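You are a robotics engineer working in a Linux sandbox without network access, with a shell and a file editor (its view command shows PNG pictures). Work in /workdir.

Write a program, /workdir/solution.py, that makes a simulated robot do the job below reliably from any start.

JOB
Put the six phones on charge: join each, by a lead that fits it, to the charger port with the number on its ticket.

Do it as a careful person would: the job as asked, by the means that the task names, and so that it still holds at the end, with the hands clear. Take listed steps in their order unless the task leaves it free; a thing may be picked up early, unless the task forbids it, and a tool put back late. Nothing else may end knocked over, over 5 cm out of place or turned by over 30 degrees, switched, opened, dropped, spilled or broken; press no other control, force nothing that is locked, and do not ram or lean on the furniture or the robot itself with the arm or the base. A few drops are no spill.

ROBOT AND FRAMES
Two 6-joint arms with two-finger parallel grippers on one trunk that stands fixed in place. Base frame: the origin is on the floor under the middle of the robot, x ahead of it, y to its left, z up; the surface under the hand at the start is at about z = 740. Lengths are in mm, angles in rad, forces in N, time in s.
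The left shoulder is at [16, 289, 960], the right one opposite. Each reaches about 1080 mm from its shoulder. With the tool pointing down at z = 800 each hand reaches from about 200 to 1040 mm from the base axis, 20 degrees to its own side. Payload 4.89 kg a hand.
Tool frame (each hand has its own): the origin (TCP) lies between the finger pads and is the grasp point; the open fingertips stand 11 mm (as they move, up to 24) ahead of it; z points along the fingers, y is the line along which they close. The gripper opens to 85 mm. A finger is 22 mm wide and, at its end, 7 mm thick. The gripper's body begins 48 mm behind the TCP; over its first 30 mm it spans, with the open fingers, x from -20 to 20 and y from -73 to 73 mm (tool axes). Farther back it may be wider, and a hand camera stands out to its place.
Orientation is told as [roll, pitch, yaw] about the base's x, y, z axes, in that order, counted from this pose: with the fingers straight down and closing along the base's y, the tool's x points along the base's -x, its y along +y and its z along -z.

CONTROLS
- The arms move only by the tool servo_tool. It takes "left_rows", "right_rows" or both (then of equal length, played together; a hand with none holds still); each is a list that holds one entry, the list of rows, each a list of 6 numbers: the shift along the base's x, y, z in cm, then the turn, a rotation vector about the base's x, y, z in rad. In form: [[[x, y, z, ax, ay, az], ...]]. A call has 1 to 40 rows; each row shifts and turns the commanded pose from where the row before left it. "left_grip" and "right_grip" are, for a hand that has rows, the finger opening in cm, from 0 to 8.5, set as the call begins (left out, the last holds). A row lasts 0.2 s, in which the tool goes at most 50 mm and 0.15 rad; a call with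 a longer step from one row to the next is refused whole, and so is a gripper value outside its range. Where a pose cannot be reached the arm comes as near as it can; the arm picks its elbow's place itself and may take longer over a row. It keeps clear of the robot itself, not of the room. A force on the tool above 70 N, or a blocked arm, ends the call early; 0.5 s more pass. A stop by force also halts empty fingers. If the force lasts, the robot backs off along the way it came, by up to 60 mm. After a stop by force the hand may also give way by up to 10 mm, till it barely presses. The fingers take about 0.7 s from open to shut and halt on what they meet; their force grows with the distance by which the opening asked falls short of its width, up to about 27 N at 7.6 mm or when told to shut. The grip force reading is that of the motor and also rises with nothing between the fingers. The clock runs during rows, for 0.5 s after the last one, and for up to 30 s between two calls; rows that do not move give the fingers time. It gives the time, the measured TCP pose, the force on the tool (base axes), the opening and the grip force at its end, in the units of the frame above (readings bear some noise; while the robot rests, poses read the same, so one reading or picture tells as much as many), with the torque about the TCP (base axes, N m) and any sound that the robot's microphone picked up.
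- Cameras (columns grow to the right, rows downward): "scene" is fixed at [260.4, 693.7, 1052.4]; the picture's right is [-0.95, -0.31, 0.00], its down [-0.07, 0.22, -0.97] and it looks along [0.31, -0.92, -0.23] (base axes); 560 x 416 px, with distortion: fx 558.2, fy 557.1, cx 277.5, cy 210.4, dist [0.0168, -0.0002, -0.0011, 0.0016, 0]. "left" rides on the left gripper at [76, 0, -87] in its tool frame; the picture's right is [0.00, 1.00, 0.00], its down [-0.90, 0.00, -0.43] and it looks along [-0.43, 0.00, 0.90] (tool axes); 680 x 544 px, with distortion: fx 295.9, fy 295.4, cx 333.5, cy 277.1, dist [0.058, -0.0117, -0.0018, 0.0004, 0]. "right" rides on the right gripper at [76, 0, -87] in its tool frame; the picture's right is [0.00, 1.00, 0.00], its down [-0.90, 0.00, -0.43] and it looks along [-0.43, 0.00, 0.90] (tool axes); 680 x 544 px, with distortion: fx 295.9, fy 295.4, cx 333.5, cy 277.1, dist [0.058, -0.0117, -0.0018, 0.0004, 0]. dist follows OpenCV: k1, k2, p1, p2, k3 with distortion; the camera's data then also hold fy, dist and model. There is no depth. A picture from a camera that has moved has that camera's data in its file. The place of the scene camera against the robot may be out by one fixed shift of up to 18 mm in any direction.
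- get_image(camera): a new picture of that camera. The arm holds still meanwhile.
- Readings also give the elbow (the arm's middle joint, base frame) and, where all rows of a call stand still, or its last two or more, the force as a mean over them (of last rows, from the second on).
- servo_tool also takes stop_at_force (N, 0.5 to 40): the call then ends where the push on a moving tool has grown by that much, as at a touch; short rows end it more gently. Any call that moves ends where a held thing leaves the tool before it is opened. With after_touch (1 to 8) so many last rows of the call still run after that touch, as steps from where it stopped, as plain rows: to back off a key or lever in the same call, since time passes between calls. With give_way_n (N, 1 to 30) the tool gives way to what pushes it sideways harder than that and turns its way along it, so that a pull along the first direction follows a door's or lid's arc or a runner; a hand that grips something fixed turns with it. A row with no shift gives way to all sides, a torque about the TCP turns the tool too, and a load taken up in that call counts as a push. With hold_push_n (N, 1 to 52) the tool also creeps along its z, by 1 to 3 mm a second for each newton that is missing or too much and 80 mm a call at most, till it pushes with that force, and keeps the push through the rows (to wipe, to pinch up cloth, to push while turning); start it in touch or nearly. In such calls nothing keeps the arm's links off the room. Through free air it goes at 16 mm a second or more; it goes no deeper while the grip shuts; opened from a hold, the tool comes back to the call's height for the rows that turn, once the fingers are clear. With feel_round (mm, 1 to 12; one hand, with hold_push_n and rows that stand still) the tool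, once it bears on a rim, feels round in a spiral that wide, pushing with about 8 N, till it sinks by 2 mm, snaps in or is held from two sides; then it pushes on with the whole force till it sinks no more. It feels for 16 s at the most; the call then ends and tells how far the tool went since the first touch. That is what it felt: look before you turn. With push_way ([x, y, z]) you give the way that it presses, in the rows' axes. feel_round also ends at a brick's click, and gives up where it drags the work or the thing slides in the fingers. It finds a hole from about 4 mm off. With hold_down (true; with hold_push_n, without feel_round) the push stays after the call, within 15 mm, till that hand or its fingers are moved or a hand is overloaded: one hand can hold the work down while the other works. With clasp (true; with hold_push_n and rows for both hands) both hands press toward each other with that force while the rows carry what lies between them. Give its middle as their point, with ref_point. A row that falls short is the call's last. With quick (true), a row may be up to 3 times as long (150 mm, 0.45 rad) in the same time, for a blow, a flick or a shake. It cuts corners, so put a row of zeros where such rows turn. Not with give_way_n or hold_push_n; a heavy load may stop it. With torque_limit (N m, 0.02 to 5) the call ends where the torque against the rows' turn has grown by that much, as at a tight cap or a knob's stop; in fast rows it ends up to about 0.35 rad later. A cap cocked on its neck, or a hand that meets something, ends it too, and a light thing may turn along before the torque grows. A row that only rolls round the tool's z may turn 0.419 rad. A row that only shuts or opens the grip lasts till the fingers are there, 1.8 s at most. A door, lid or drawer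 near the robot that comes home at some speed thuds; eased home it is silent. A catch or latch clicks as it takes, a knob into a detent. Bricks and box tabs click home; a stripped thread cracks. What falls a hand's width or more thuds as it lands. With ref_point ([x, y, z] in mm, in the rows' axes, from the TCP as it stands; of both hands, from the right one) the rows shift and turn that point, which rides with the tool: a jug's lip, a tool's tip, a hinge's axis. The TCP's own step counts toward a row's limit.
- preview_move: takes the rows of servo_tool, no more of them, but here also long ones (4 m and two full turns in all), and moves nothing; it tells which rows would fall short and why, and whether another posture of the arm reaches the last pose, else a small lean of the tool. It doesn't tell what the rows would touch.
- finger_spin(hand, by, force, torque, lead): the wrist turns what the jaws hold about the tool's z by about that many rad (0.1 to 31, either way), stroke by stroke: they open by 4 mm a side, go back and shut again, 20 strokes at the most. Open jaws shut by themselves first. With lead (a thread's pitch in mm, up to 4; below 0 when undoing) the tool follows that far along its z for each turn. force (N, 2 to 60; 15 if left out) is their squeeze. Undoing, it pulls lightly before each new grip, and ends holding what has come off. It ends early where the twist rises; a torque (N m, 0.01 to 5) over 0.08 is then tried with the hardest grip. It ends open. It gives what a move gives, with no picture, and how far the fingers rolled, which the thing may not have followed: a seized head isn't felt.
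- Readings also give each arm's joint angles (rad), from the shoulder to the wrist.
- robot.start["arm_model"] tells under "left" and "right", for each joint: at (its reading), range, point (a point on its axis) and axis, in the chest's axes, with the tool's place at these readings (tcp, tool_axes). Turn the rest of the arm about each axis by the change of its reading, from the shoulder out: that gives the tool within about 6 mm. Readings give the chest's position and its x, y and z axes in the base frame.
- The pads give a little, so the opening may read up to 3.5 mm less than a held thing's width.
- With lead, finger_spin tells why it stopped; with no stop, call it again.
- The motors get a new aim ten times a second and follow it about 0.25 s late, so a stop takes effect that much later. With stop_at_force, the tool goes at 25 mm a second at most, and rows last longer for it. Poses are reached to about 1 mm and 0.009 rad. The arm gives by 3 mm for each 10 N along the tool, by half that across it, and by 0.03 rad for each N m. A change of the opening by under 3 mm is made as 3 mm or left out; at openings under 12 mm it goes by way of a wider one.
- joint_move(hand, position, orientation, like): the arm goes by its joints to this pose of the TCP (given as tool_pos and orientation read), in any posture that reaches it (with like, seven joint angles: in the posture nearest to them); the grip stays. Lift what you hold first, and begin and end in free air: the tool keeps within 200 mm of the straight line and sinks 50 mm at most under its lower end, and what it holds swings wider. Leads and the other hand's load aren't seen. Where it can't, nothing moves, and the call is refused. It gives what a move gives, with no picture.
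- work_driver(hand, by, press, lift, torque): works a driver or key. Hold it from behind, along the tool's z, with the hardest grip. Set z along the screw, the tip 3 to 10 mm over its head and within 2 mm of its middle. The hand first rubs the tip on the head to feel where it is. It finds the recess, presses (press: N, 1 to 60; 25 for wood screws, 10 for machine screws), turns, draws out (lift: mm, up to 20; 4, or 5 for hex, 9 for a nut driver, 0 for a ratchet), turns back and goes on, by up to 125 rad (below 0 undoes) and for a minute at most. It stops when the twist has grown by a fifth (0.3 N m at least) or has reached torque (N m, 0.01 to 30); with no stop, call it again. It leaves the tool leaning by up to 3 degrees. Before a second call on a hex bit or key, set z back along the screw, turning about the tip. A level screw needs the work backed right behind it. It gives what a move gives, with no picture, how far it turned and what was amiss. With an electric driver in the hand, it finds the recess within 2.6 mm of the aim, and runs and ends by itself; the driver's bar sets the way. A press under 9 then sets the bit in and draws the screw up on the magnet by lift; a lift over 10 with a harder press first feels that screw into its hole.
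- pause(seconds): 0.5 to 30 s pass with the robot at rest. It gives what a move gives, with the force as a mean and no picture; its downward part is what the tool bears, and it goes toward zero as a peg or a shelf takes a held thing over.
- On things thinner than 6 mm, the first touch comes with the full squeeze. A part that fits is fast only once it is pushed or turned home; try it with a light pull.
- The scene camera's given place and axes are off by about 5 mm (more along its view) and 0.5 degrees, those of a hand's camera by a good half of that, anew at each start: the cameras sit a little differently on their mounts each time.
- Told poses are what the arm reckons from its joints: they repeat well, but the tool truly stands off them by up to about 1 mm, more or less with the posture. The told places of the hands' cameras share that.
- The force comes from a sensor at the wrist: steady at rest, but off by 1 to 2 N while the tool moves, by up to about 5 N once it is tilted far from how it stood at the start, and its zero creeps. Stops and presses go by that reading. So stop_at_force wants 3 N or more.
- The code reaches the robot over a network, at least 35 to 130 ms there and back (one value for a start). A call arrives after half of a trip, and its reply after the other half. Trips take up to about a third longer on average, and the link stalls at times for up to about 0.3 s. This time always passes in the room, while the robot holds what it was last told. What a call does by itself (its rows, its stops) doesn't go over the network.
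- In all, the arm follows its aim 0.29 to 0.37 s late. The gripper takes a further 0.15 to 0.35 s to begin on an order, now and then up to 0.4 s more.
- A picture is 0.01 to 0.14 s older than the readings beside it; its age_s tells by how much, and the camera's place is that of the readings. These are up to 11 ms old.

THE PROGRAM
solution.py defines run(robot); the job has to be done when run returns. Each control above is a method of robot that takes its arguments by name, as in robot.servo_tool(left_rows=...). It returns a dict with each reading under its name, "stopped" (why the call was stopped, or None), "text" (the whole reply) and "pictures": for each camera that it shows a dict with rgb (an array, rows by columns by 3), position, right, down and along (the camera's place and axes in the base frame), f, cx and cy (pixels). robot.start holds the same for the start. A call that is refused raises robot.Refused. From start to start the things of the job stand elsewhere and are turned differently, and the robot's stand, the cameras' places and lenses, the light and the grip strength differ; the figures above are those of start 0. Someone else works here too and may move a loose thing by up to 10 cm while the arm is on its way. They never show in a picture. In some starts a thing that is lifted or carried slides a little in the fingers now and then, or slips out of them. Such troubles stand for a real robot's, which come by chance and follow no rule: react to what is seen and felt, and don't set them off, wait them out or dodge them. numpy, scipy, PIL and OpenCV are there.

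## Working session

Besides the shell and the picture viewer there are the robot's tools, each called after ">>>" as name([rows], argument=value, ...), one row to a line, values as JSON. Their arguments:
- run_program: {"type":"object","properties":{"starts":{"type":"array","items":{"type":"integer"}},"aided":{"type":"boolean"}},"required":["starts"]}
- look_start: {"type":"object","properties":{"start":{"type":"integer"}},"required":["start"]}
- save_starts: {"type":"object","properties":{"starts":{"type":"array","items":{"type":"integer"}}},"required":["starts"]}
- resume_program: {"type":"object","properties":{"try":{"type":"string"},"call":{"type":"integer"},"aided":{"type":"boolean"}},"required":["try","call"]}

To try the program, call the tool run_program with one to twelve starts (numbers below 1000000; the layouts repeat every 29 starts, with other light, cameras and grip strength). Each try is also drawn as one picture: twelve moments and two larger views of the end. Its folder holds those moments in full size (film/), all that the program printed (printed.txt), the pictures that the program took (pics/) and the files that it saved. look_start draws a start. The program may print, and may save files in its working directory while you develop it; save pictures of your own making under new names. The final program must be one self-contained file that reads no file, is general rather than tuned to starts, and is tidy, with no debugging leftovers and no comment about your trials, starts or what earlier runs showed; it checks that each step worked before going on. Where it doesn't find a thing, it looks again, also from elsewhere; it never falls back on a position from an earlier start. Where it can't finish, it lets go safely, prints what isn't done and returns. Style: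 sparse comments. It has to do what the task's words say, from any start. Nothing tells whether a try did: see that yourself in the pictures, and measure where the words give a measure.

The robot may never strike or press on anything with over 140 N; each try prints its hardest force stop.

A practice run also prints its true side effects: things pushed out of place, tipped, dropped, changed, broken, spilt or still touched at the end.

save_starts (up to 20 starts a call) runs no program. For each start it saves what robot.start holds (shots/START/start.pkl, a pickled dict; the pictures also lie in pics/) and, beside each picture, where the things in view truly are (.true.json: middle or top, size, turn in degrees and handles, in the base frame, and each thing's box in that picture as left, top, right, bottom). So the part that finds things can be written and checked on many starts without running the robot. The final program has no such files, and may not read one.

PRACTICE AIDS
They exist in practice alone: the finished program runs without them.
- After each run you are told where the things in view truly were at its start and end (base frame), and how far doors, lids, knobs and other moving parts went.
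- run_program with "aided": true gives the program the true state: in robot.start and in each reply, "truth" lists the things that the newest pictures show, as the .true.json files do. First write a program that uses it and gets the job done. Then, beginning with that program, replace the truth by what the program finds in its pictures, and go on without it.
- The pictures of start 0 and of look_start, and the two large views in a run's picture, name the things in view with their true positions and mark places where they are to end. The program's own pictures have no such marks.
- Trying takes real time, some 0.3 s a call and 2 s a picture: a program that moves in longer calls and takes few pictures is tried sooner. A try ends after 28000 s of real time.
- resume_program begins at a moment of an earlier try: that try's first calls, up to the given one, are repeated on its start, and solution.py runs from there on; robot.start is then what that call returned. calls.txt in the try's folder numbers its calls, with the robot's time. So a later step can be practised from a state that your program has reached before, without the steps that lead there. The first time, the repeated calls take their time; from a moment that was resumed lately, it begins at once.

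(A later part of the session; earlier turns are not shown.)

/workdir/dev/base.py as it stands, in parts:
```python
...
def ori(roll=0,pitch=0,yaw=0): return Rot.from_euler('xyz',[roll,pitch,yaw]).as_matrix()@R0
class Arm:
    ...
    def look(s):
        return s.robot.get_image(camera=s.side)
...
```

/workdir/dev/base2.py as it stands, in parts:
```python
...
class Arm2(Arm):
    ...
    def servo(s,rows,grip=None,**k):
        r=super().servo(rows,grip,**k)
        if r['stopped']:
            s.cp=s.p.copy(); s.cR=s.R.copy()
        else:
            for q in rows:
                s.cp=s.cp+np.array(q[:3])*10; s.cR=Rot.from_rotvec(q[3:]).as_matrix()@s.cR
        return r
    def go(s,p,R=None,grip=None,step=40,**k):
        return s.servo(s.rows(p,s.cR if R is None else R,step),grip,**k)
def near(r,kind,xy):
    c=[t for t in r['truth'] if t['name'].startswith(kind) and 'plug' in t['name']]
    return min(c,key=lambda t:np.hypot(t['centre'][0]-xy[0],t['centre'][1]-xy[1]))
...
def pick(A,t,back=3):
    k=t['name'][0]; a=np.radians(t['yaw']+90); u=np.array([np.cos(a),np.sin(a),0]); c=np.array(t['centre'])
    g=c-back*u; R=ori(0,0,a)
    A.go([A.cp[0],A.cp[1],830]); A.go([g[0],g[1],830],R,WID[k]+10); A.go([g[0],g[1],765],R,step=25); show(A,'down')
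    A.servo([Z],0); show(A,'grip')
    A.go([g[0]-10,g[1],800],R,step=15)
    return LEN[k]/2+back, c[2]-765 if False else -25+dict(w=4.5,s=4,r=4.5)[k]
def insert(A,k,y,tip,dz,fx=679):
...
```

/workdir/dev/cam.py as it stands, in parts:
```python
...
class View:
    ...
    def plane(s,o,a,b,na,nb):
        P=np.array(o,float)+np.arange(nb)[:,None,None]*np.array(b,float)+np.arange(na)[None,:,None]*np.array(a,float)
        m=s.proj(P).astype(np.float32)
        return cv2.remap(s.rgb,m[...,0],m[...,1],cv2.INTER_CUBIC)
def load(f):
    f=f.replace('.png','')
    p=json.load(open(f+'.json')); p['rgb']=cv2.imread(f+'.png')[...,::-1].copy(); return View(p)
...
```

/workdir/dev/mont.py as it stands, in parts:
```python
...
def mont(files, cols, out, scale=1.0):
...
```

>>> run_program(starts=[0], aided=true)

```text
start 0: the program ran to its end; ended at 514 s after 373 calls; force stops 0; side effects: none; picture: runs/011_start0/film.png
truly, at the start (base frame, mm): white charging lead middle [518.0, 188.0, 742.0]; wide plug middle [620.0, 176.0, 744.0], turned -82.0 degrees; small flat plug middle [612.0, 228.0, 744.0], turned -82.0 degrees; black charging lead middle [567.0, 97.0, 742.0]; wide plug middle [666.0, 68.0, 744.0], turned -92.0 degrees; round pin plug middle [670.0, 120.0, 744.0], turned -92.0 degrees; white charging lead middle [506.0, -86.0, 742.0]; wide plug middle [605.0, -63.0, 744.0], turned -62.0 degrees; small flat plug middle [582.0, -14.0, 744.0], turned -61.0 degrees; white charging lead middle [481.0, -106.0, 744.0]; wide plug middle [590.0, -120.0, 745.0], turned -107.0 degrees; small flat plug middle [556.0, -162.0, 744.0], turned -106.0 degrees; black charging lead middle [530.0, -173.0, 744.0]; wide plug middle [628.0,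 -191.0, 744.0], turned -112.0 degrees; round pin plug middle [611.0, -240.0, 744.0], turned -112.0 degrees; white charging lead middle [541.0, -376.0, 742.0]
truly, at the end (base frame, mm): white charging lead middle [525.0, 190.0, 743.0]; wide plug middle [627.0, 175.0, 744.0], turned -86.0 degrees; small flat plug middle [619.0, 198.0, 755.0], turned -91.0 degrees; black charging lead middle [544.0, 85.0, 742.0]; wide plug middle [663.0, 69.0, 744.0], turned -90.0 degrees; round pin plug middle [623.0, 110.0, 753.0], turned -90.0 degrees; white charging lead middle [506.0, -86.0, 742.0]; wide plug middle [605.0, -63.0, 744.0], turned -62.0 degrees; small flat plug middle [582.0, -14.0, 744.0], turned -61.0 degrees; white charging lead middle [481.0, -106.0, 744.0]; wide plug middle [590.0, -120.0, 745.0], turned -107.0 degrees; small flat plug middle [556.0, -162.0, 744.0], turned -106.0 degrees; black charging lead middle [530.0, -173.0, 744.0]; wide plug middle [628.0, -191.0, 744.0], turned -112.0 degrees; round pin plug middle [611.0, -240.0, 744.0], turned -112.0 degrees; white charging lead middle [541.0, -376.0, 742.0]
0.9), -0.8), (np.float64(4.8), -0.7), (np.float64(9.0), -0.2), (np.float64(9.3), -15.7)] [-15.7, 1.5, 0.6] [0.6 0.5]
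     [646.0, 110.0, 774.0] -90.0 91 [633.2 110.7 794.2]
r (0, 0) real [0.4 0.4] no [(np.float64(-4.4), -0.5), (np.float64(0.1), -0.4), (np.float64(4.8), -0.4), (np.float64(9.0), -2.7), (np.float64(9.2), -13.6)] [-13.6, 0.6, 1.7] [0.7 0. ]
r (0, -1.5) real [ 0.8 -0.8] no [(np.float64(-4.3), -1.0), (np.float64(-0.6), -1.6), (np.float64(3.9), -1.5), (np.float64(8.4), -3.4), (np.float64(9.1), -13.8)] [-13.8, 0.5, 4.9] [ 0.7 -0.3]
     [645.0, 110.0, 771.0] -90.0 91 [632.7 110.4 791.8]
r (0, 0) real [ 0.5 -0.2] no [(np.float64(-4.8), -0.8), (np.float64(-0.6), -0.6), (np.float64(4.4), 0.0), (np.float64(8.5), -0.5), (np.float64(9.3), -12.4)] [-12.4, 0.1, 0.0] [ 0.9 -0.2]
r (2, 0) real [1.7 0.2] no [(np.float64(-5.3), -2.6), (np.float64(-1.7), -2.6), (np.float64(3.0), -4.0), (np.float64(7.2), -4.1), (np.float64(9.2), -12.3)] [-12.3, -3.8, 1.4] [ 1.3 -0.1]
     [647.0, 111.0, 773.0] -91.0 91 [634.5 112.1 793.5]
r (0, 0) real [0.5 0.3] no [(np.float64(-5.7), -1.0), (np.float64(-1.1), -0.4), (np.float64(3.7), -0.3), (np.float64(7.9), -1.2), (np.float64(9.0), -12.3)] [-12.3, 0.0, 1.9] [0.3 0. ]
r (0, 2.2) real [0.7 2. ] no [(np.float64(-6.0), -0.3), (np.float64(-1.2), -0.8), (np.float64(3.2), -0.1), (np.float64(7.1), -0.6), (np.float64(9.1), -10.1)] [-10.1, 1.0, -1.1] [0.5 1.8]
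     [644.0, 111.0, 775.0] -90.0 91 [631.6 110.9 795.4]
r (0, 0) real [ 0.9 -0.1] no [(np.float64(-6.4), 0.0), (np.float64(-1.6), -1.0), (np.float64(3.2), -0.3), (np.float64(7.3), -1.0), (np.float64(9.2), -9.0)] [-9.0, 0.4, 0.9] [0.5 0. ]
r (0, -2.2) real [ 0.7 -0.9] no [(np.float64(-6.7), -2.3), (np.float64(-2.6), -3.5), (np.float64(1.9), -2.4), (np.float64(6.3), -3.5), (np.float64(9.0), -7.8)] [-7.8, 0.5, 4.9] [ 0.6 -1. ]
     [643.0, 110.0, 771.0] -90.0 92 [631.1 110.6 791.3]
r (0, 0) real [0.8 0.1] no [(np.float64(-6.9), -0.5), (np.float64(-2.5), -0.8), (np.float64(2.2), -0.4), (np.float64(6.2), -1.0), (np.float64(9.0), -9.2)] [-9.2, 0.8, 0.4] [0.6 0.2]
r (-2.7, 0) real [-1.2  0. ] no [(np.float64(-8.2), -3.6), (np.float64(-3.8), -4.0), (np.float64(0.8), -3.0), (np.float64(5.2), -3.3), (np.float64(8.8), -9.1)] [-9.1, 5.1, 0.9] [-0.9 -0.2]
     [644.0, 109.0, 772.0] -89.0 92 [631.9 108.8 792.8]
r (0, 0) real [0.  0.1] no [(np.float64(-7.3), -1.3), (np.float64(-3.1), -0.6), (np.float64(1.8), -0.7), (np.float64(6.1), -0.8), (np.float64(8.9), -6.1)] [-6.1, 0.8, -0.3] [ 0.5 -0.4]
```

```bash
cd /workdir; d=$(ls -d runs/* | tail -1); echo $d; cat $d/printed.txt | sed 's/np.float64//g; s/ T=\[[^]]*\]//; s/\.0,/,/g' | cut -c1-190
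```

```text
runs/011_start0
down     p=[609.1, 227.5, 765.2] o=[0, 0, 0.14] F=[-0.2, 0, 0.9] w=22.0 g=0.1 []
grip     p=[609, 227.5, 765.2] o=[0, 0, 0.14] F=[-0.1, -0.2, 1.0] w=12.4 g=26.5 []
s (1, 0) real [0.7 0.2] SNAP [((0.4), -6.3), ((2.3), -12.7), ((6.8), -15.1)] [-15.1, -1.2, 2.1] [0.3 0.3]
s (-1.5, 0) real [-0.8  0. ] no [((1.6), -3.3), ((5.5), -4.0), ((6.6), -15.0), ((7.3), -25.9)] [-25.9, 3.3, 5.7] [-1.  0.]
     [651, 194, 772.0] -90.0 91 [648.6 194.2 793. ]
s (0, 0) real [ 0.1 -0.1] no [((1.9), -1.4), ((5.3), -1.5), ((6.7), -13.9), ((7.2), -25.8)] [-25.8, 2.3, 6.5] [ 0.1 -0.2]
s (0, 1.5) real [0.1 1.5] no [((1.3), -1.2), ((6.0), -1.2), ((6.8), -10.4), ((7.2), -21.2), ((9.7), -30.2)] [-30.2, 2.6, 2.4] [-0.1 -0.3]
     [648, 195, 774.0] -90.0 92 [647.3 195.5 794.8]
s (0, 0) real [-0.1 -0.2] no [((0.6), -0.4), ((5.3), -0.7), ((8.6), -4.0), ((9.1), -16.5), ((9.5), -28.2)] [-28.2, 2.4, 4.6] [ 0.1 -0.1]
s (0, -1.5) real [ 0.  -0.9] no [((0.8), -0.8), ((4.7), -1.9), ((8.6), -3.6), ((9.1), -17.4), ((9.7), -28.0)] [-28, 1.6, 6.5] [ 0.2 -0.6]
     [647, 195, 771.0] -90.0 92 [646.6 195.8 792.2]
s (0, 0) real [ 0.1 -0.2] no [((0.7), -0.9), ((4.7), -1.4), ((8.7), -2.5), ((9.4), -15.3), ((9.8), -28.3)] [-28.3, 1.8, 4.8] [ 0.  -0.7]
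s (2, 0) real [0.6 0.1] no [((-1.7), -4.2), ((3.8), -1.8), ((8.2), -3.5), ((9.4), -13.6), ((9.8), -24.9)] [-24.9, -3.8, 4.4] [ 0.8 -0.6]
     [648, 196, 773.0] -90.0 92 [647.4 196.7 794. ]
s (0, 0) real [-0.1  0.2] no [((-0.2), -1.3), ((4.5), -1.2), ((8.6), -1.5), ((9.3), -12.4), ((9.7), -24.0)] [-24, -0.4, 3.9] [-0.5 -0.6]
s (0, 2.2) real [-0.3  2.7] no [((-0.9), -0.8), ((3.7), -1.5), ((8.4), -1.4), ((9.2), -12.2), ((9.9), -23.4)] [-23.4, 2.4, 0.7] [ 0.2 -0.5]
     [646, 195, 774.0] -90.0 92 [645.3 195.8 795.3]
s (0, 0) real [0.4 0.3] no [((-0.9), -1.0), ((3.3), -0.8), ((8.1), -1.3), ((9.3), -9.6), ((9.7), -22.2)] [-22.2, 3.4, 4.2] [ 0.4 -0.6]
s (0, -2.2) real [ 0. -1.] no [((-2.1), -4.1), ((3.3), -2.1), ((6.5), -4.2), ((9.2), -11.8), ((9.7), -22.6)] [-22.6, 1, 8.7] [-0.1 -0.8]
     [645, 195, 771.0] -90.0 92 [644.6 195.5 792.1]
s (0, 0) real [ 0.  -0.8] no [((-1.6), -0.8), ((2.6), -0.9), ((7.9), -0.8), ((9.1), -9.7), ((9.5), -21.0)] [-21, 0.7, 4.1] [ 0.2 -0.7]
s (-2.7, 0) real [-1.5  0.4] no [((-3.0), -3.2), ((2.1), -3.9), ((6.1), -3.2), ((9.1), -9.0), ((9.5), -19.1)] [-19.1, 4.4, 2.7] [-1.3 -0.7]
     [646, 193, 773.0] -90.0 92 [646.2 193.8 793.7]
s (0, 0) real [-0.4  0.1] no [((-2.0), -1.7), ((2.1), -0.9), ((7.1), -0.7), ((8.8), -8.0), ((9.5), -18.7)] [-18.7, 1.4, 2.8] [ 0.  -0.7]
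down     p=[619, 175.9, 776.4] o=[0.012, -0.014, 0.089] F=[-8.3, 4.3, 28.1] w=27.3 g=5.4 []
grip     p=[618.9, 172.9, 772.6] o=[-0.006, -0.003, 0.089] F=[-3.6, -4.4, 19.3] w=0.0 g=17.0 []
w (1, 0) real [ 1.4 -0.2] no [((1.8), -0.3), ((5.9), -0.3), ((10.6), -0.2), ((13.3), -6.1), ((13.4), -19.4)] [-19.4, 4, 3.9] [1.2 0.4]
     [605, -63, 744.0] -62.0 90 [646.5 -43.3 792.7]
w (0, 0) real [ 0.7 -0.4] no [((1.2), 0.0), ((5.6), -0.3), ((10.1), -0.1), ((13.2), -4.9), ((13.3), -20.1)] [-20.1, 3.7, 3.8] [0.2 0.1]
w (-1.5, 0) real [-0.6  0.1] no [((1.0), -0.7), ((5.3), 0.0), ((9.7), -0.2), ((13.2), -4.6), ((13.3), -20.2)] [-20.2, 3.4, 3.8] [-1.5 -0.2]
     [605, -63, 744.0] -62.0 90 [645.6 -46.1 792.5]
w (0, 0) real [ 0.2 -0.2] no [((0.9), -0.2), ((5.4), -0.2), ((10.0), -0.5), ((13.4), -3.2), ((13.5), -16.0)] [-16, 1, 2.8] [ 0.  -0.2]
w (0, 1.5) real [0.1 1. ] no [((0.4), -0.2), ((5.3), -0.4), ((9.4), -0.4), ((13.4), -3.0), ((13.5), -16.1)] [-16.1, 1.4, 2.8] [0.2 1.2]
     [605, -63, 744.0] -62.0 90 [645.9 -44.5 793.8]
w (0, 0) real [0.4 0. ] no [((0.1), -0.2), ((4.4), -0.3), ((9.1), -0.5), ((13.3), -0.8), ((13.4), -17.4)] [-17.4, 3.9, 3.6] [ 0.4 -0.3]
w (0, -1.5) real [ 0.5 -1.5] no [((0.0), -0.3), ((4.2), -0.5), ((8.9), -0.5), ((13.2), -1.0), ((13.2), -13.4)] [-13.4, 1.7, 2.2] [ 0.  -1.4]
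     [605, -63, 744.0] -62.0 90 [645.  -44.4 791.7]
w (0, 0) real [ 0.6 -0.2] no [((-0.5), -0.3), ((3.8), -0.3), ((8.6), -0.2), ((13.0), -0.5), ((13.3), -13.1)] [-13.1, 1.9, 2.7] [0.6 0. ]
w (2, 0) real [2.3 0.1] no [((-0.4), -0.4), ((3.8), -0.3), ((8.4), 0.0), ((13.1), 0.0), ((13.3), -12.7)] [-12.7, 1.3, 2.3] [2.4 0.2]
     [605, -63, 744.0] -62.0 90 [644.3 -42.2 792.6]
w (0, 0) real [ 0.5 -0.4] no [((-1.2), 0.0), ((3.3), -0.2), ((7.9), -0.2), ((12.3), -0.6), ((13.3), -10.4)] [-10.4, 1.5, 2.1] [ 0.8 -0.1]
w (0, 2.2) real [0.6 2.3] no [((-1.1), 0.1), ((2.9), -0.2), ((7.7), -0.6), ((12.1), -0.1), ((13.4), -10.2)] [-10.2, 1.5, 2.5] [0.4 2.2]
     [605, -63, 744.0] -62.0 90 [643.6 -44.1 794.9]
w (0, 0) real [0.7 0.1] no [((-1.5), -0.4), ((2.8), -0.9), ((7.0), -0.6), ((11.9), -0.6), ((13.4), -10.5)] [-10.5, 2.2, 2.6] [ 0.5 -0.5]
w (0, -2.2) real [ 0.  -1.8] no [((-1.8), -0.3), ((2.4), -0.6), ((7.0), -0.6), ((11.7), -0.6), ((13.2), -9.0)] [-9, -0.9, 1.9] [ 0.2 -2.3]
     [605, -63, 744.0] -62.0 90 [643.1 -44.8 790.7]
w (0, 0) real [0.2 0. ] no [((-2.5), -0.7), ((2.0), -0.8), ((6.6), -0.4), ((10.8), 0.0), ((13.3), -7.7)] [-7.7, 2.6, 1.6] [ 0.8 -0.1]
w (-2.7, 0) real [-2.4 -0.2] no [((-3.1), -0.4), ((2.2), -0.4), ((6.5), -0.5), ((11.0), -0.4), ((13.5), -6.5)] [-6.5, 1.7, 1.2] [-2.2  0.2]
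     [605, -63, 744.0] -62.0 90 [642.5 -47.  793. ]
w (0, 0) real [0.8 0.2] no [((-2.7), -0.3), ((1.8), -0.1), ((6.2), -0.1), ((10.3), -0.1), ((13.4), -6.4)] [-6.4, -0.7, 1.3] [0. 0.]
down     p=[657.1, 120.5, 765.3] o=[0, 0.003, -0.031] F=[-0.1, 0, 0.7] w=18.9 g=0.0 []
grip     p=[657.1, 120.5, 765.3] o=[0, 0.003, -0.031] F=[-0.2, 0, 0.8] w=8.7 g=27.5 []
r (1, 0) real [ 1.6 -0.5] SNAP [((-3.4), -1.7), ((-0.5), -6.2), ((3.7), -9.9), ((5.2), -15.5), ((9.5), -18.5)] [-18.5, -1.4, 3.6] [1.1 0.2]
r (-1.5, 0) real [-0.6 -0.2] no [((-3.5), -2.1), ((1.4), -1.5), ((5.0), -1.6), ((9.2), -5.9), ((9.4), -17.6)] [-17.6, 2.9, 3.4] [-0.4  0.1]
     [646, 109, 772.0] -90.0 91 [634.1 109.7 792.7]
r (0, 0) real [ 0.4 -0.3] no [((-3.9), -0.9), ((0.8), -1.3), ((5.3), -1.3), ((9.0), -3.9), ((9.3), -16.2)] [-16.2, 0.1, 3.0] [0.5 0.2]
r (0, 1.5) real [0.6 1.4] no [((-4.0), -0.5), ((0.9), -0.8), ((4.8), -0.7), ((9.0), -0.2), ((9.3), -15.7)] [-15.7, 1.5, 0.6] [0.6 0.5]
     [646, 110, 774.0] -90.0 91 [633.2 110.7 794.2]
r (0, 0) real [0.4 0.4] no [((-4.4), -0.5), ((0.1), -0.4), ((4.8), -0.4), ((9.0), -2.7), ((9.2), -13.6)] [-13.6, 0.6, 1.7] [0.7 0. ]
r (0, -1.5) real [ 0.8 -0.8] no [((-4.3), -1.0), ((-0.6), -1.6), ((3.9), -1.5), ((8.4), -3.4), ((9.1), -13.8)] [-13.8, 0.5, 4.9] [ 0.7 -0.3]
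     [645, 110, 771.0] -90.0 91 [632.7 110.4 791.8]
r (0, 0) real [ 0.5 -0.2] no [((-4.8), -0.8), ((-0.6), -0.6), ((4.4), 0.0), ((8.5), -0.5), ((9.3), -12.4)] [-12.4, 0.1, 0.0] [ 0.9 -0.2]
r (2, 0) real [1.7 0.2] no [((-5.3), -2.6), ((-1.7), -2.6), ((3.0), -4.0), ((7.2), -4.1), ((9.2), -12.3)] [-12.3, -3.8, 1.4] [ 1.3 -0.1]
     [647, 111, 773.0] -91.0 91 [634.5 112.1 793.5]
r (0, 0) real [0.5 0.3] no [((-5.7), -1.0), ((-1.1), -0.4), ((3.7), -0.3), ((7.9), -1.2), ((9.0), -12.3)] [-12.3, 0, 1.9] [0.3 0. ]
r (0, 2.2) real [0.7 2. ] no [((-6.0), -0.3), ((-1.2), -0.8), ((3.2), -0.1), ((7.1), -0.6), ((9.1), -10.1)] [-10.1, 1, -1.1] [0.5 1.8]
     [644, 111, 775.0] -90.0 91 [631.6 110.9 795.4]
r (0, 0) real [ 0.9 -0.1] no [((-6.4), 0.0), ((-1.6), -1.0), ((3.2), -0.3), ((7.3), -1.0), ((9.2), -9.0)] [-9, 0.4, 0.9] [0.5 0. ]
r (0, -2.2) real [ 0.7 -0.9] no [((-6.7), -2.3), ((-2.6), -3.5), ((1.9), -2.4), ((6.3), -3.5), ((9.0), -7.8)] [-7.8, 0.5, 4.9] [ 0.6 -1. ]
     [643, 110, 771.0] -90.0 92 [631.1 110.6 791.3]
r (0, 0) real [0.8 0.1] no [((-6.9), -0.5), ((-2.5), -0.8), ((2.2), -0.4), ((6.2), -1.0), ((9.0), -9.2)] [-9.2, 0.8, 0.4] [0.6 0.2]
r (-2.7, 0) real [-1.2  0. ] no [((-8.2), -3.6), ((-3.8), -4.0), ((0.8), -3.0), ((5.2), -3.3), ((8.8), -9.1)] [-9.1, 5.1, 0.9] [-0.9 -0.2]
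     [644, 109, 772.0] -89.0 92 [631.9 108.8 792.8]
r (0, 0) real [0.  0.1] no [((-7.3), -1.3), ((-3.1), -0.6), ((1.8), -0.7), ((6.1), -0.8), ((8.9), -6.1)] [-6.1, 0.8, -0.3] [ 0.5 -0.4]
```

View /workdir/runs/011_start0/film.png

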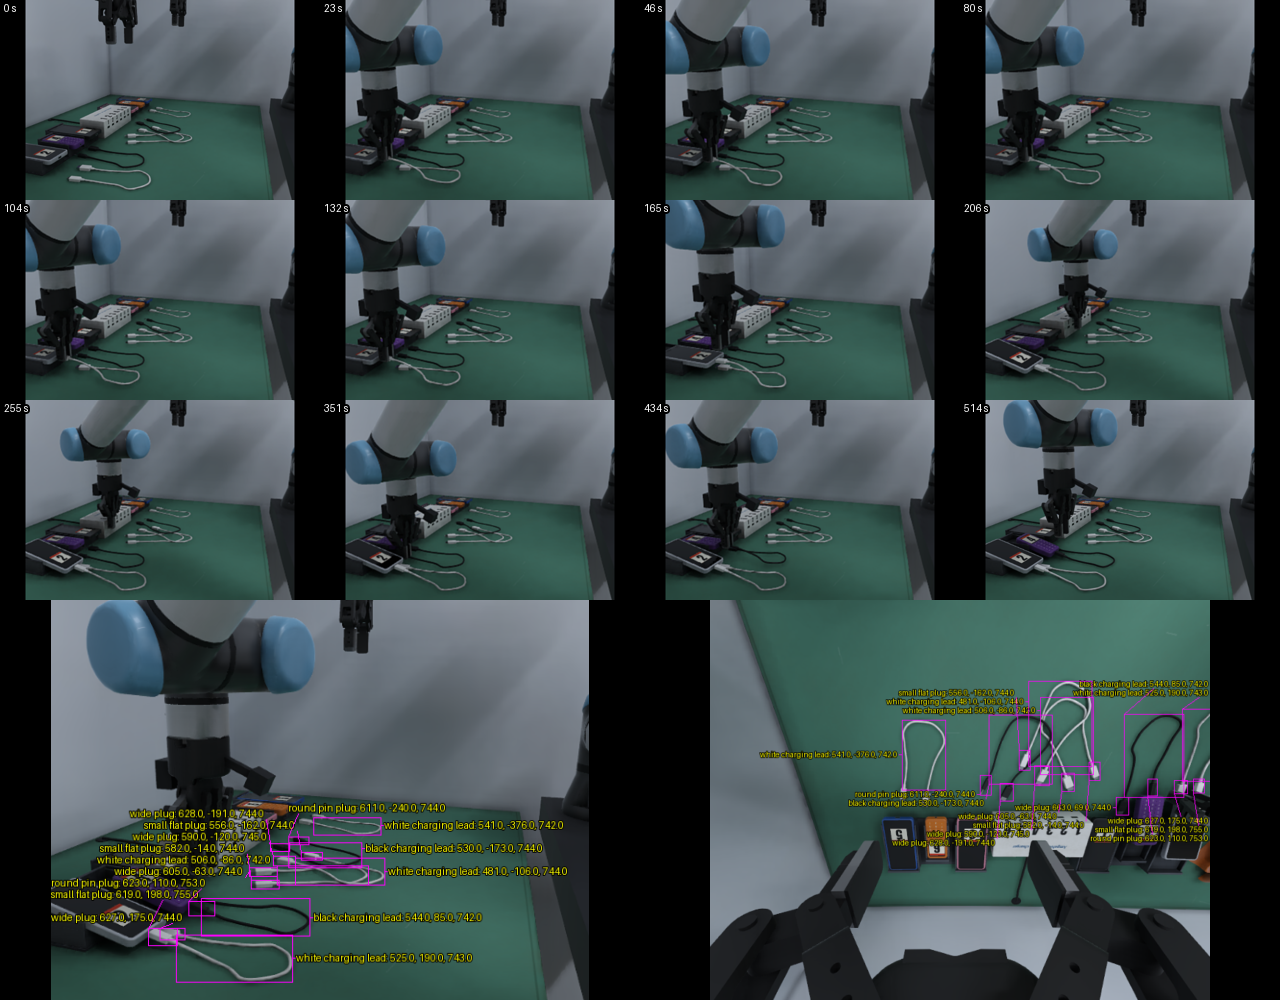

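```bash
cd /workdir; cat > solution.py <<'E'
import sys,os,time
sys.path.insert(0,'/workdir/dev')
from base2 import *
def trial(A,k,y,z,tip,dy,dz,fx=679):
    A.go([fx-tip-8,y+dy,z+dz],ori(),step=15); A.cp+=0.4*(A.p-A.cp); p=A.p.copy()
    A.servo([[0.15,0,0,0,0,0]]*14,stop_at_force=9)
    F=A.r['left_force']; q=A.p.copy(); snap='snap' in A.r['text']
    A.go([fx-tip-12,A.cp[1],A.cp[2]],step=4);  A.cp+=0.4*(A.p-A.cp)
    print(k,(dy,dz),'real',np.round(p[1:]-[y,z],1),'depth %.1f'%(q[0]+tip-fx),snap,F,np.round(q[1:]-[y,z],1))
def run(robot):
    L=Arm2(robot,'left'); r=robot.start
    for k,xy,y,back in [('w',(620,176),-45,3),('s',(612,228),195.5,3),('r',(670,120),110,8)]:
        t=near(r,k,xy)
        tip,dz=pick(L,t,back); z=772.3-dz
        L.go([L.cp[0],L.cp[1],820]); L.go([679-tip-25,y,820],ori(),step=20)
        for dy,dz in [(0,0),(1,0),(-1.5,0),(2,0),(-2.5,0),(3,0),(0,1),(0,-1),(0,1.7),(0,-1.7),(0,2.5),(0,-2.5)]:
            trial(L,k,y,z,tip,dy,dz)
            if dz or dy==3: r=L.look(); u=near(r,k,(660,y)); print('    ',np.round(u['centre']-L.p,1),u['yaw'],u['tilt'])
        x,y=t['centre'][:2]
        L.go([620,L.cp[1],820]); L.go([x-10,y,820]); L.go([x-10,y,767],step=10); L.servo([Z,Z],24); L.go([x-10,y,830]); r=L.look()
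E
```

```text
(no output)
```

>>> run_program(starts=[0], aided=true)

```text
start 0: the program ran to its end; ended at 266 s after 168 calls; force stops 0; side effects: none; picture: runs/012_start0/film.png
truly, at the start (base frame, mm): white charging lead middle [518.0, 188.0, 742.0]; wide plug middle [620.0, 176.0, 744.0], turned -82.0 degrees; small flat plug middle [612.0, 228.0, 744.0], turned -82.0 degrees; black charging lead middle [567.0, 97.0, 742.0]; wide plug middle [666.0, 68.0, 744.0], turned -92.0 degrees; round pin plug middle [670.0, 120.0, 744.0], turned -92.0 degrees; white charging lead middle [506.0, -86.0, 742.0]; wide plug middle [605.0, -63.0, 744.0], turned -62.0 degrees; small flat plug middle [582.0, -14.0, 744.0], turned -61.0 degrees; white charging lead middle [481.0, -106.0, 744.0]; wide plug middle [590.0, -120.0, 745.0], turned -107.0 degrees; small flat plug middle [556.0, -162.0, 744.0], turned -106.0 degrees; black charging lead middle [530.0, -173.0, 744.0]; wide plug middle [628.0, -191.0, 744.0], turned -112.0 degrees; round pin plug middle [611.0, -240.0, 744.0], turned -112.0 degrees; white charging lead middle [541.0, -376.0, 742.0]
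truly, at the end (base frame, mm): white charging lead middle [514.0, 147.0, 742.0]; wide plug middle [616.0, 176.0, 744.0], turned -66.0 degrees; small flat plug middle [594.0, 192.0, 744.0], turned -76.0 degrees; black charging lead middle [564.0, 86.0, 749.0]; wide plug middle [667.0, 68.0, 744.0], turned -85.0 degrees; round pin plug middle [660.0, 115.0, 771.0], turned -86.0 degrees; white charging lead middle [506.0, -86.0, 742.0]; wide plug middle [605.0, -63.0, 744.0], turned -62.0 degrees; small flat plug middle [582.0, -14.0, 744.0], turned -61.0 degrees; white charging lead middle [481.0, -106.0, 744.0]; wide plug middle [590.0, -120.0, 745.0], turned -107.0 degrees; small flat plug middle [556.0, -162.0, 744.0], turned -106.0 degrees; black charging lead middle [530.0, -173.0, 744.0]; wide plug middle [628.0, -191.0, 744.0], turned -112.0 degrees; round pin plug middle [611.0, -240.0, 744.0], turned -112.0 degrees; white charging lead middle [541.0, -376.0, 742.0]
, -1.1, 17.9] T=[-0.02, 0.17, -0.01] w=0.0 g=16.6 []
s (0, 0) real [-0.2 -0.3] depth 12.8 False [-2.4, -0.2, 0.5] [ 0.3 -0.1]
s (1, 0) real [0.8 0.1] depth 12.7 False [-1.1, -0.1, 0.3] [ 1.1 -0.2]
s (-1.5, 0) real [-1.4  0. ] depth 12.6 False [-2.3, -0.2, 0.7] [-1.8  0.1]
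s (2, 0) real [ 1.6 -0.1] depth 12.7 False [-1.7, -0.4, 0.7] [ 2.1 -0.3]
s (-2.5, 0) real [-2.5  0.2] depth 12.4 False [-0.9, 0.1, 0.4] [-2.7  0. ]
s (3, 0) real [3.1 0. ] depth 12.7 False [-0.5, 0.0, 0.0] [ 3.3 -0.1]
     [-48.7  -6.6 -49.4] -75.0 90
s (0, 1) real [-0.2  1.2] depth 12.7 False [-2.0, 0.0, 0.3] [0.  1.1]
     [-49.6  -3.7 -50.6] -75.0 90
s (0, -1) real [ 0.2 -1.7] depth 12.7 False [-1.0, -0.2, 0.3] [ 0.  -1.7]
     [-48.6  -3.3 -47.9] -75.0 90
s (0, 1.7) real [-0.1  1.7] depth 12.8 False [-0.5, 0.1, 0.4] [0.1 1.9]
     [-48.5  -3.4 -51.2] -75.0 90
s (0, -1.7) real [ 0.  -2.4] depth 12.6 False [0.1, -0.3, 0.3] [ 0.1 -2.3]
     [-48.8  -3.8 -47.1] -75.0 90
s (0, 2.5) real [0.1 2.8] depth 12.5 False [-1.2, 0.3, 0.2] [-0.5  2.6]
     [-48.3  -3.6 -52. ] -75.0 90
s (0, -2.5) real [-0.6 -2.4] depth 12.7 False [-0.5, -0.4, 0.5] [-0.3 -2.3]
     [-49.1  -3.3 -46.7] -75.0 90
down     p=[660.7, 119.0, 765.2] o=[0.0, -0.003, 0.068] F=[0.2, -0.2, 0.6] T=[0.02, 0.01, 0.01] w=18.9 g=0.1 []
grip     p=[660.5, 119.0, 765.1] o=[-0.002, -0.004, 0.068] F=[0.1, -0.3, 0.5] T=[0.03, 0.02, 0.01] w=9.3 g=27.1 []
r (0, 0) real [-0.3  0. ] depth 7.8 False [0.0, 0.4, 0.2] [ 0.7 -0.1]
r (1, 0) real [0.5 0. ] depth 7.9 False [-0.4, 0.1, -0.1] [ 0.5 -0.3]
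r (-1.5, 0) real [-0.9  0.5] depth 7.8 False [-0.9, 0.1, -0.4] [-0.5 -0.5]
r (2, 0) real [1.1 0.9] depth 7.8 False [0.2, -1.0, 0.1] [ 1.2 -0.3]
r (-2.5, 0) real [-1.3  0.4] depth 7.3 False [-1.3, 3.2, -0.1] [-0.6 -0.1]
r (3, 0) real [2.  0.6] depth 7.8 False [-0.1, -3.2, -0.1] [ 1.5 -0.4]
     [  8.9   0.  -20.2] -90.0 90
r (0, 1) real [0.2 1.8] depth 7.6 False [-1.0, 0.3, -0.3] [0.3 0.8]
     [  8.7  -0.1 -20.1] -90.0 90
r (0, -1) real [ 0.5 -0.4] depth 7.1 False [-0.5, 0.2, -0.1] [ 0.  -0.6]
     [  9.2   0.  -20.2] -90.0 90
r (0, 1.7) real [0.2 1.8] depth 7.7 False [-0.9, -0.4, -0.3] [-0.3  1.1]
     [  8.9  -0.2 -20.1] -90.0 90
r (0, -1.7) real [ 0.4 -0.5] depth 7.6 False [0.5, -0.5, 0.6] [ 0.2 -0.4]
     [  8.7  -0.2 -20.1] -90.0 90
r (0, 2.5) real [-0.3  2.3] depth 7.7 False [-1.2, -0.5, -0.5] [-0.1  1.3]
     [  8.8   0.1 -20.4] -90.0 90
r (0, -2.5) real [ 0.1 -0.6] depth 7.4 False [0.4, -0.5, 0.6] [ 0.2 -0.6]
     [  8.4   0.1 -20.5] -90.0 90
```

```bash
cd /workdir; d=$(ls -d runs/* | tail -1); echo $d; cat $d/printed.txt | sed 's/np.float64//g; s/ T=\[[^]]*\]//; s/\.0,/,/g' | cut -c1-120 | head -44
```

```text
runs/012_start0
down     p=[617.4, 175.6, 765.4] o=[-0.002, 0.002, 0.138] F=[-0.1, -0.4, 0.8] w=26.4 g=0.1 []
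grip     p=[617.4, 175.6, 765.3] o=[-0.002, 0.002, 0.138] F=[-0.1, -0.5, 1.0] w=16.1 g=26.3 []
w (0, 0) real [-0.2 -0.3] depth 1.4 False [-2.5, 0.4, 0.3] [-0.1  0.1]
w (1, 0) real [0.8 0.3] depth 2.2 False [1.2, -1.7, -0.3] [ 0.7 -0.2]
w (-1.5, 0) real [-1.3 -0.1] depth -0.2 False [-1, 0.5, 0.0] [-0.5 -0.3]
w (2, 0) real [1.4 0.1] depth 2.3 False [1.9, -2.8, -0.5] [1.  0.2]
w (-2.5, 0) real [-2.5 -0.3] depth -0.6 False [-1.6, 0.5, 0.3] [-2.5  0. ]
w (3, 0) real [2.8 0.1] depth -1.1 False [-1.3, 0.2, -0.4] [ 3.1 -0.2]
     [  3.6  -0.7 -20.7] -90.0 90
w (0, 1) real [0.1 0.9] depth 2.4 False [0.9, 0.1, -0.7] [0.1 0.4]
     [  2.6   0.  -21.5] -90.0 90
w (0, -1) real [ 0.5 -0.8] depth 0.9 False [-1.3, 0.3, 0.6] [0.  0.3]
     [  3.4   0.4 -20.7] -90.0 90
w (0, 1.7) real [0.1 1.2] depth 3.2 False [0.3, -0.3, -0.2] [0.3 0.3]
     [  3.2  -0.3 -21. ] -90.0 90
w (0, -1.7) real [ 0. -2.] depth 1.0 False [-1.9, 0.6, 2.4] [0.2 0.2]
     [  2.4  -0.2 -20.5] -90.0 90
w (0, 2.5) real [-0.1  0.9] depth -0.7 False [-0.4, -0.1, 0.1] [-0.3  0.7]
     [  2.9  -0.2 -21.5] -90.0 88
w (0, -2.5) real [ 0.1 -1.8] depth -0.5 False [-1.5, 0.4, 2.0] [ 0.  -1.2]
     [  2.8  -0.3 -20.4] -90.0 89
down     p=[592.4, 187.4, 771.9] o=[-0.012, -0.005, 0.225] F=[-3.3, -2.4, 18.1] w=22.0 g=1.5 []
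grip     p=[592.2, 188.5, 771.5] o=[-0.004, 0, 0.223] F=[-3.7, -1.1, 17.9] w=0.0 g=16.6 []
s (0, 0) real [-0.2 -0.3] depth 12.8 False [-2.4, -0.2, 0.5] [ 0.3 -0.1]
s (1, 0) real [0.8 0.1] depth 12.7 False [-1.1, -0.1, 0.3] [ 1.1 -0.2]
s (-1.5, 0) real [-1.4  0. ] depth 12.6 False [-2.3, -0.2, 0.7] [-1.8  0.1]
s (2, 0) real [ 1.6 -0.1] depth 12.7 False [-1.7, -0.4, 0.7] [ 2.1 -0.3]
s (-2.5, 0) real [-2.5  0.2] depth 12.4 False [-0.9, 0.1, 0.4] [-2.7  0. ]
s (3, 0) real [3.1 0. ] depth 12.7 False [-0.5, 0, 0.0] [ 3.3 -0.1]
     [-48.7  -6.6 -49.4] -75.0 90
s (0, 1) real [-0.2  1.2] depth 12.7 False [-2, 0, 0.3] [0.  1.1]
     [-49.6  -3.7 -50.6] -75.0 90
s (0, -1) real [ 0.2 -1.7] depth 12.7 False [-1, -0.2, 0.3] [ 0.  -1.7]
     [-48.6  -3.3 -47.9] -75.0 90
s (0, 1.7) real [-0.1  1.7] depth 12.8 False [-0.5, 0.1, 0.4] [0.1 1.9]
     [-48.5  -3.4 -51.2] -75.0 90
s (0, -1.7) real [ 0.  -2.4] depth 12.6 False [0.1, -0.3, 0.3] [ 0.1 -2.3]
     [-48.8  -3.8 -47.1] -75.0 90
s (0, 2.5) real [0.1 2.8] depth 12.5 False [-1.2, 0.3, 0.2] [-0.5  2.6]
     [-48.3  -3.6 -52. ] -75.0 90
s (0, -2.5) real [-0.6 -2.4] depth 12.7 False [-0.5, -0.4, 0.5] [-0.3 -2.3]
     [-49.1  -3.3 -46.7] -75.0 90
down     p=[660.7, 119, 765.2] o=[0, -0.003, 0.068] F=[0.2, -0.2, 0.6] w=18.9 g=0.1 []
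grip     p=[660.5, 119, 765.1] o=[-0.002, -0.004, 0.068] F=[0.1, -0.3, 0.5] w=9.3 g=27.1 []
```

```bash
cd /workdir; cat > dev/t1.py <<'E'
import sys; sys.path.insert(0,'dev')
from cam import *; from mont import mont
ims=[]
for s in range(29):
    o=[]
    for c in ['left','right']:
        v=load(f'shots/{s}/pics/000_{c}')
        im=v.plane([1050,400,779],[0,-2,0],[-2,0,0],550,330); o.append(im)
    im=np.hstack([o[0][:,:250],o[1][:,250:]])[...,::-1].copy()
    for x in (700,800,900): cv2.line(im,(0,(1050-x)//2),(8,(1050-x)//2),(0,255,255))
    cv2.putText(im,str(s),(5,20),0,.7,(0,255,255),2)
    hsv=cv2.cvtColor(o[0],cv2.COLOR_RGB2HSV).astype(int)
    m=((abs(hsv[...,0]-130)<14)&(hsv[...,1]>110)&(hsv[...,2]>50)).astype(np.uint8)
    m=cv2.morphologyEx(m,cv2.MORPH_OPEN,np.ones((3,3))); ys,xs=np.nonzero(m)
    hsv=cv2.cvtColor(o[1],cv2.COLOR_RGB2HSV).astype(int)
    m=((abs(hsv[...,0]-14)<8)&(hsv[...,1]>150)&(hsv[...,2]>50)).astype(np.uint8); m[:,:250]=0
    m=cv2.morphologyEx(m,cv2.MORPH_OPEN,np.ones((3,3))); y2,x2=np.nonzero(m)
    f=lambda xs,ys:(1050-2*np.percentile(ys,99.5),400-2*np.median(xs)) if len(xs) else (0,0)
    print(s,np.round(f(xs,ys)),np.round(f(x2,y2)))
    ims.append(im)
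mont(ims[:20],4,'out/m1.png',0.9)
E
python3 dev/t1.py | paste - - -
```

```text
0 [674. 110.] [ 672. -350.]	1 [770. 164.] [ 768. -302.]	2 [782. 114.] [ 772. -352.]
3 [821. 106.] [ 818. -352.]	4 [768. 162.] [ 772. -296.]	5 [676. 162.] [ 668. -298.]
6 [814. 158.] [ 818. -298.]	7 [672. 164.] [ 670. -298.]	8 [774. 162.] [ 768. -298.]
9 [670. 162.] [ 674. -304.]	10 [678. 160.] [ 674. -300.]	11 [716. 116.] [ 724. -350.]
12 [820. 108.] [ 820. -348.]	13 [776. 114.] [ 768. -348.]	14 [674. 162.] [ 676. -302.]
15 [677. 160.] [ 676. -298.]	16 [676. 162.] [ 678. -296.]	17 [768. 110.] [ 772. -350.]
18 [818.  60.] [ 824. -398.]	19 [774. 160.] [ 766. -302.]	20 [820. 164.] [ 822. -302.]
21 [768. 164.] [ 776. -298.]	22 [862. 109.] [ 862. -348.]	23 [768. 156.] [ 770. -296.]
24 [724. 112.] [ 720. -348.]	25 [870. 160.] [ 867. -304.]	26 [770. 160.] [ 766. -298.]
27 [678. 160.] [ 670. -296.]	28 [774. 158.] [ 769. -300.]	
```

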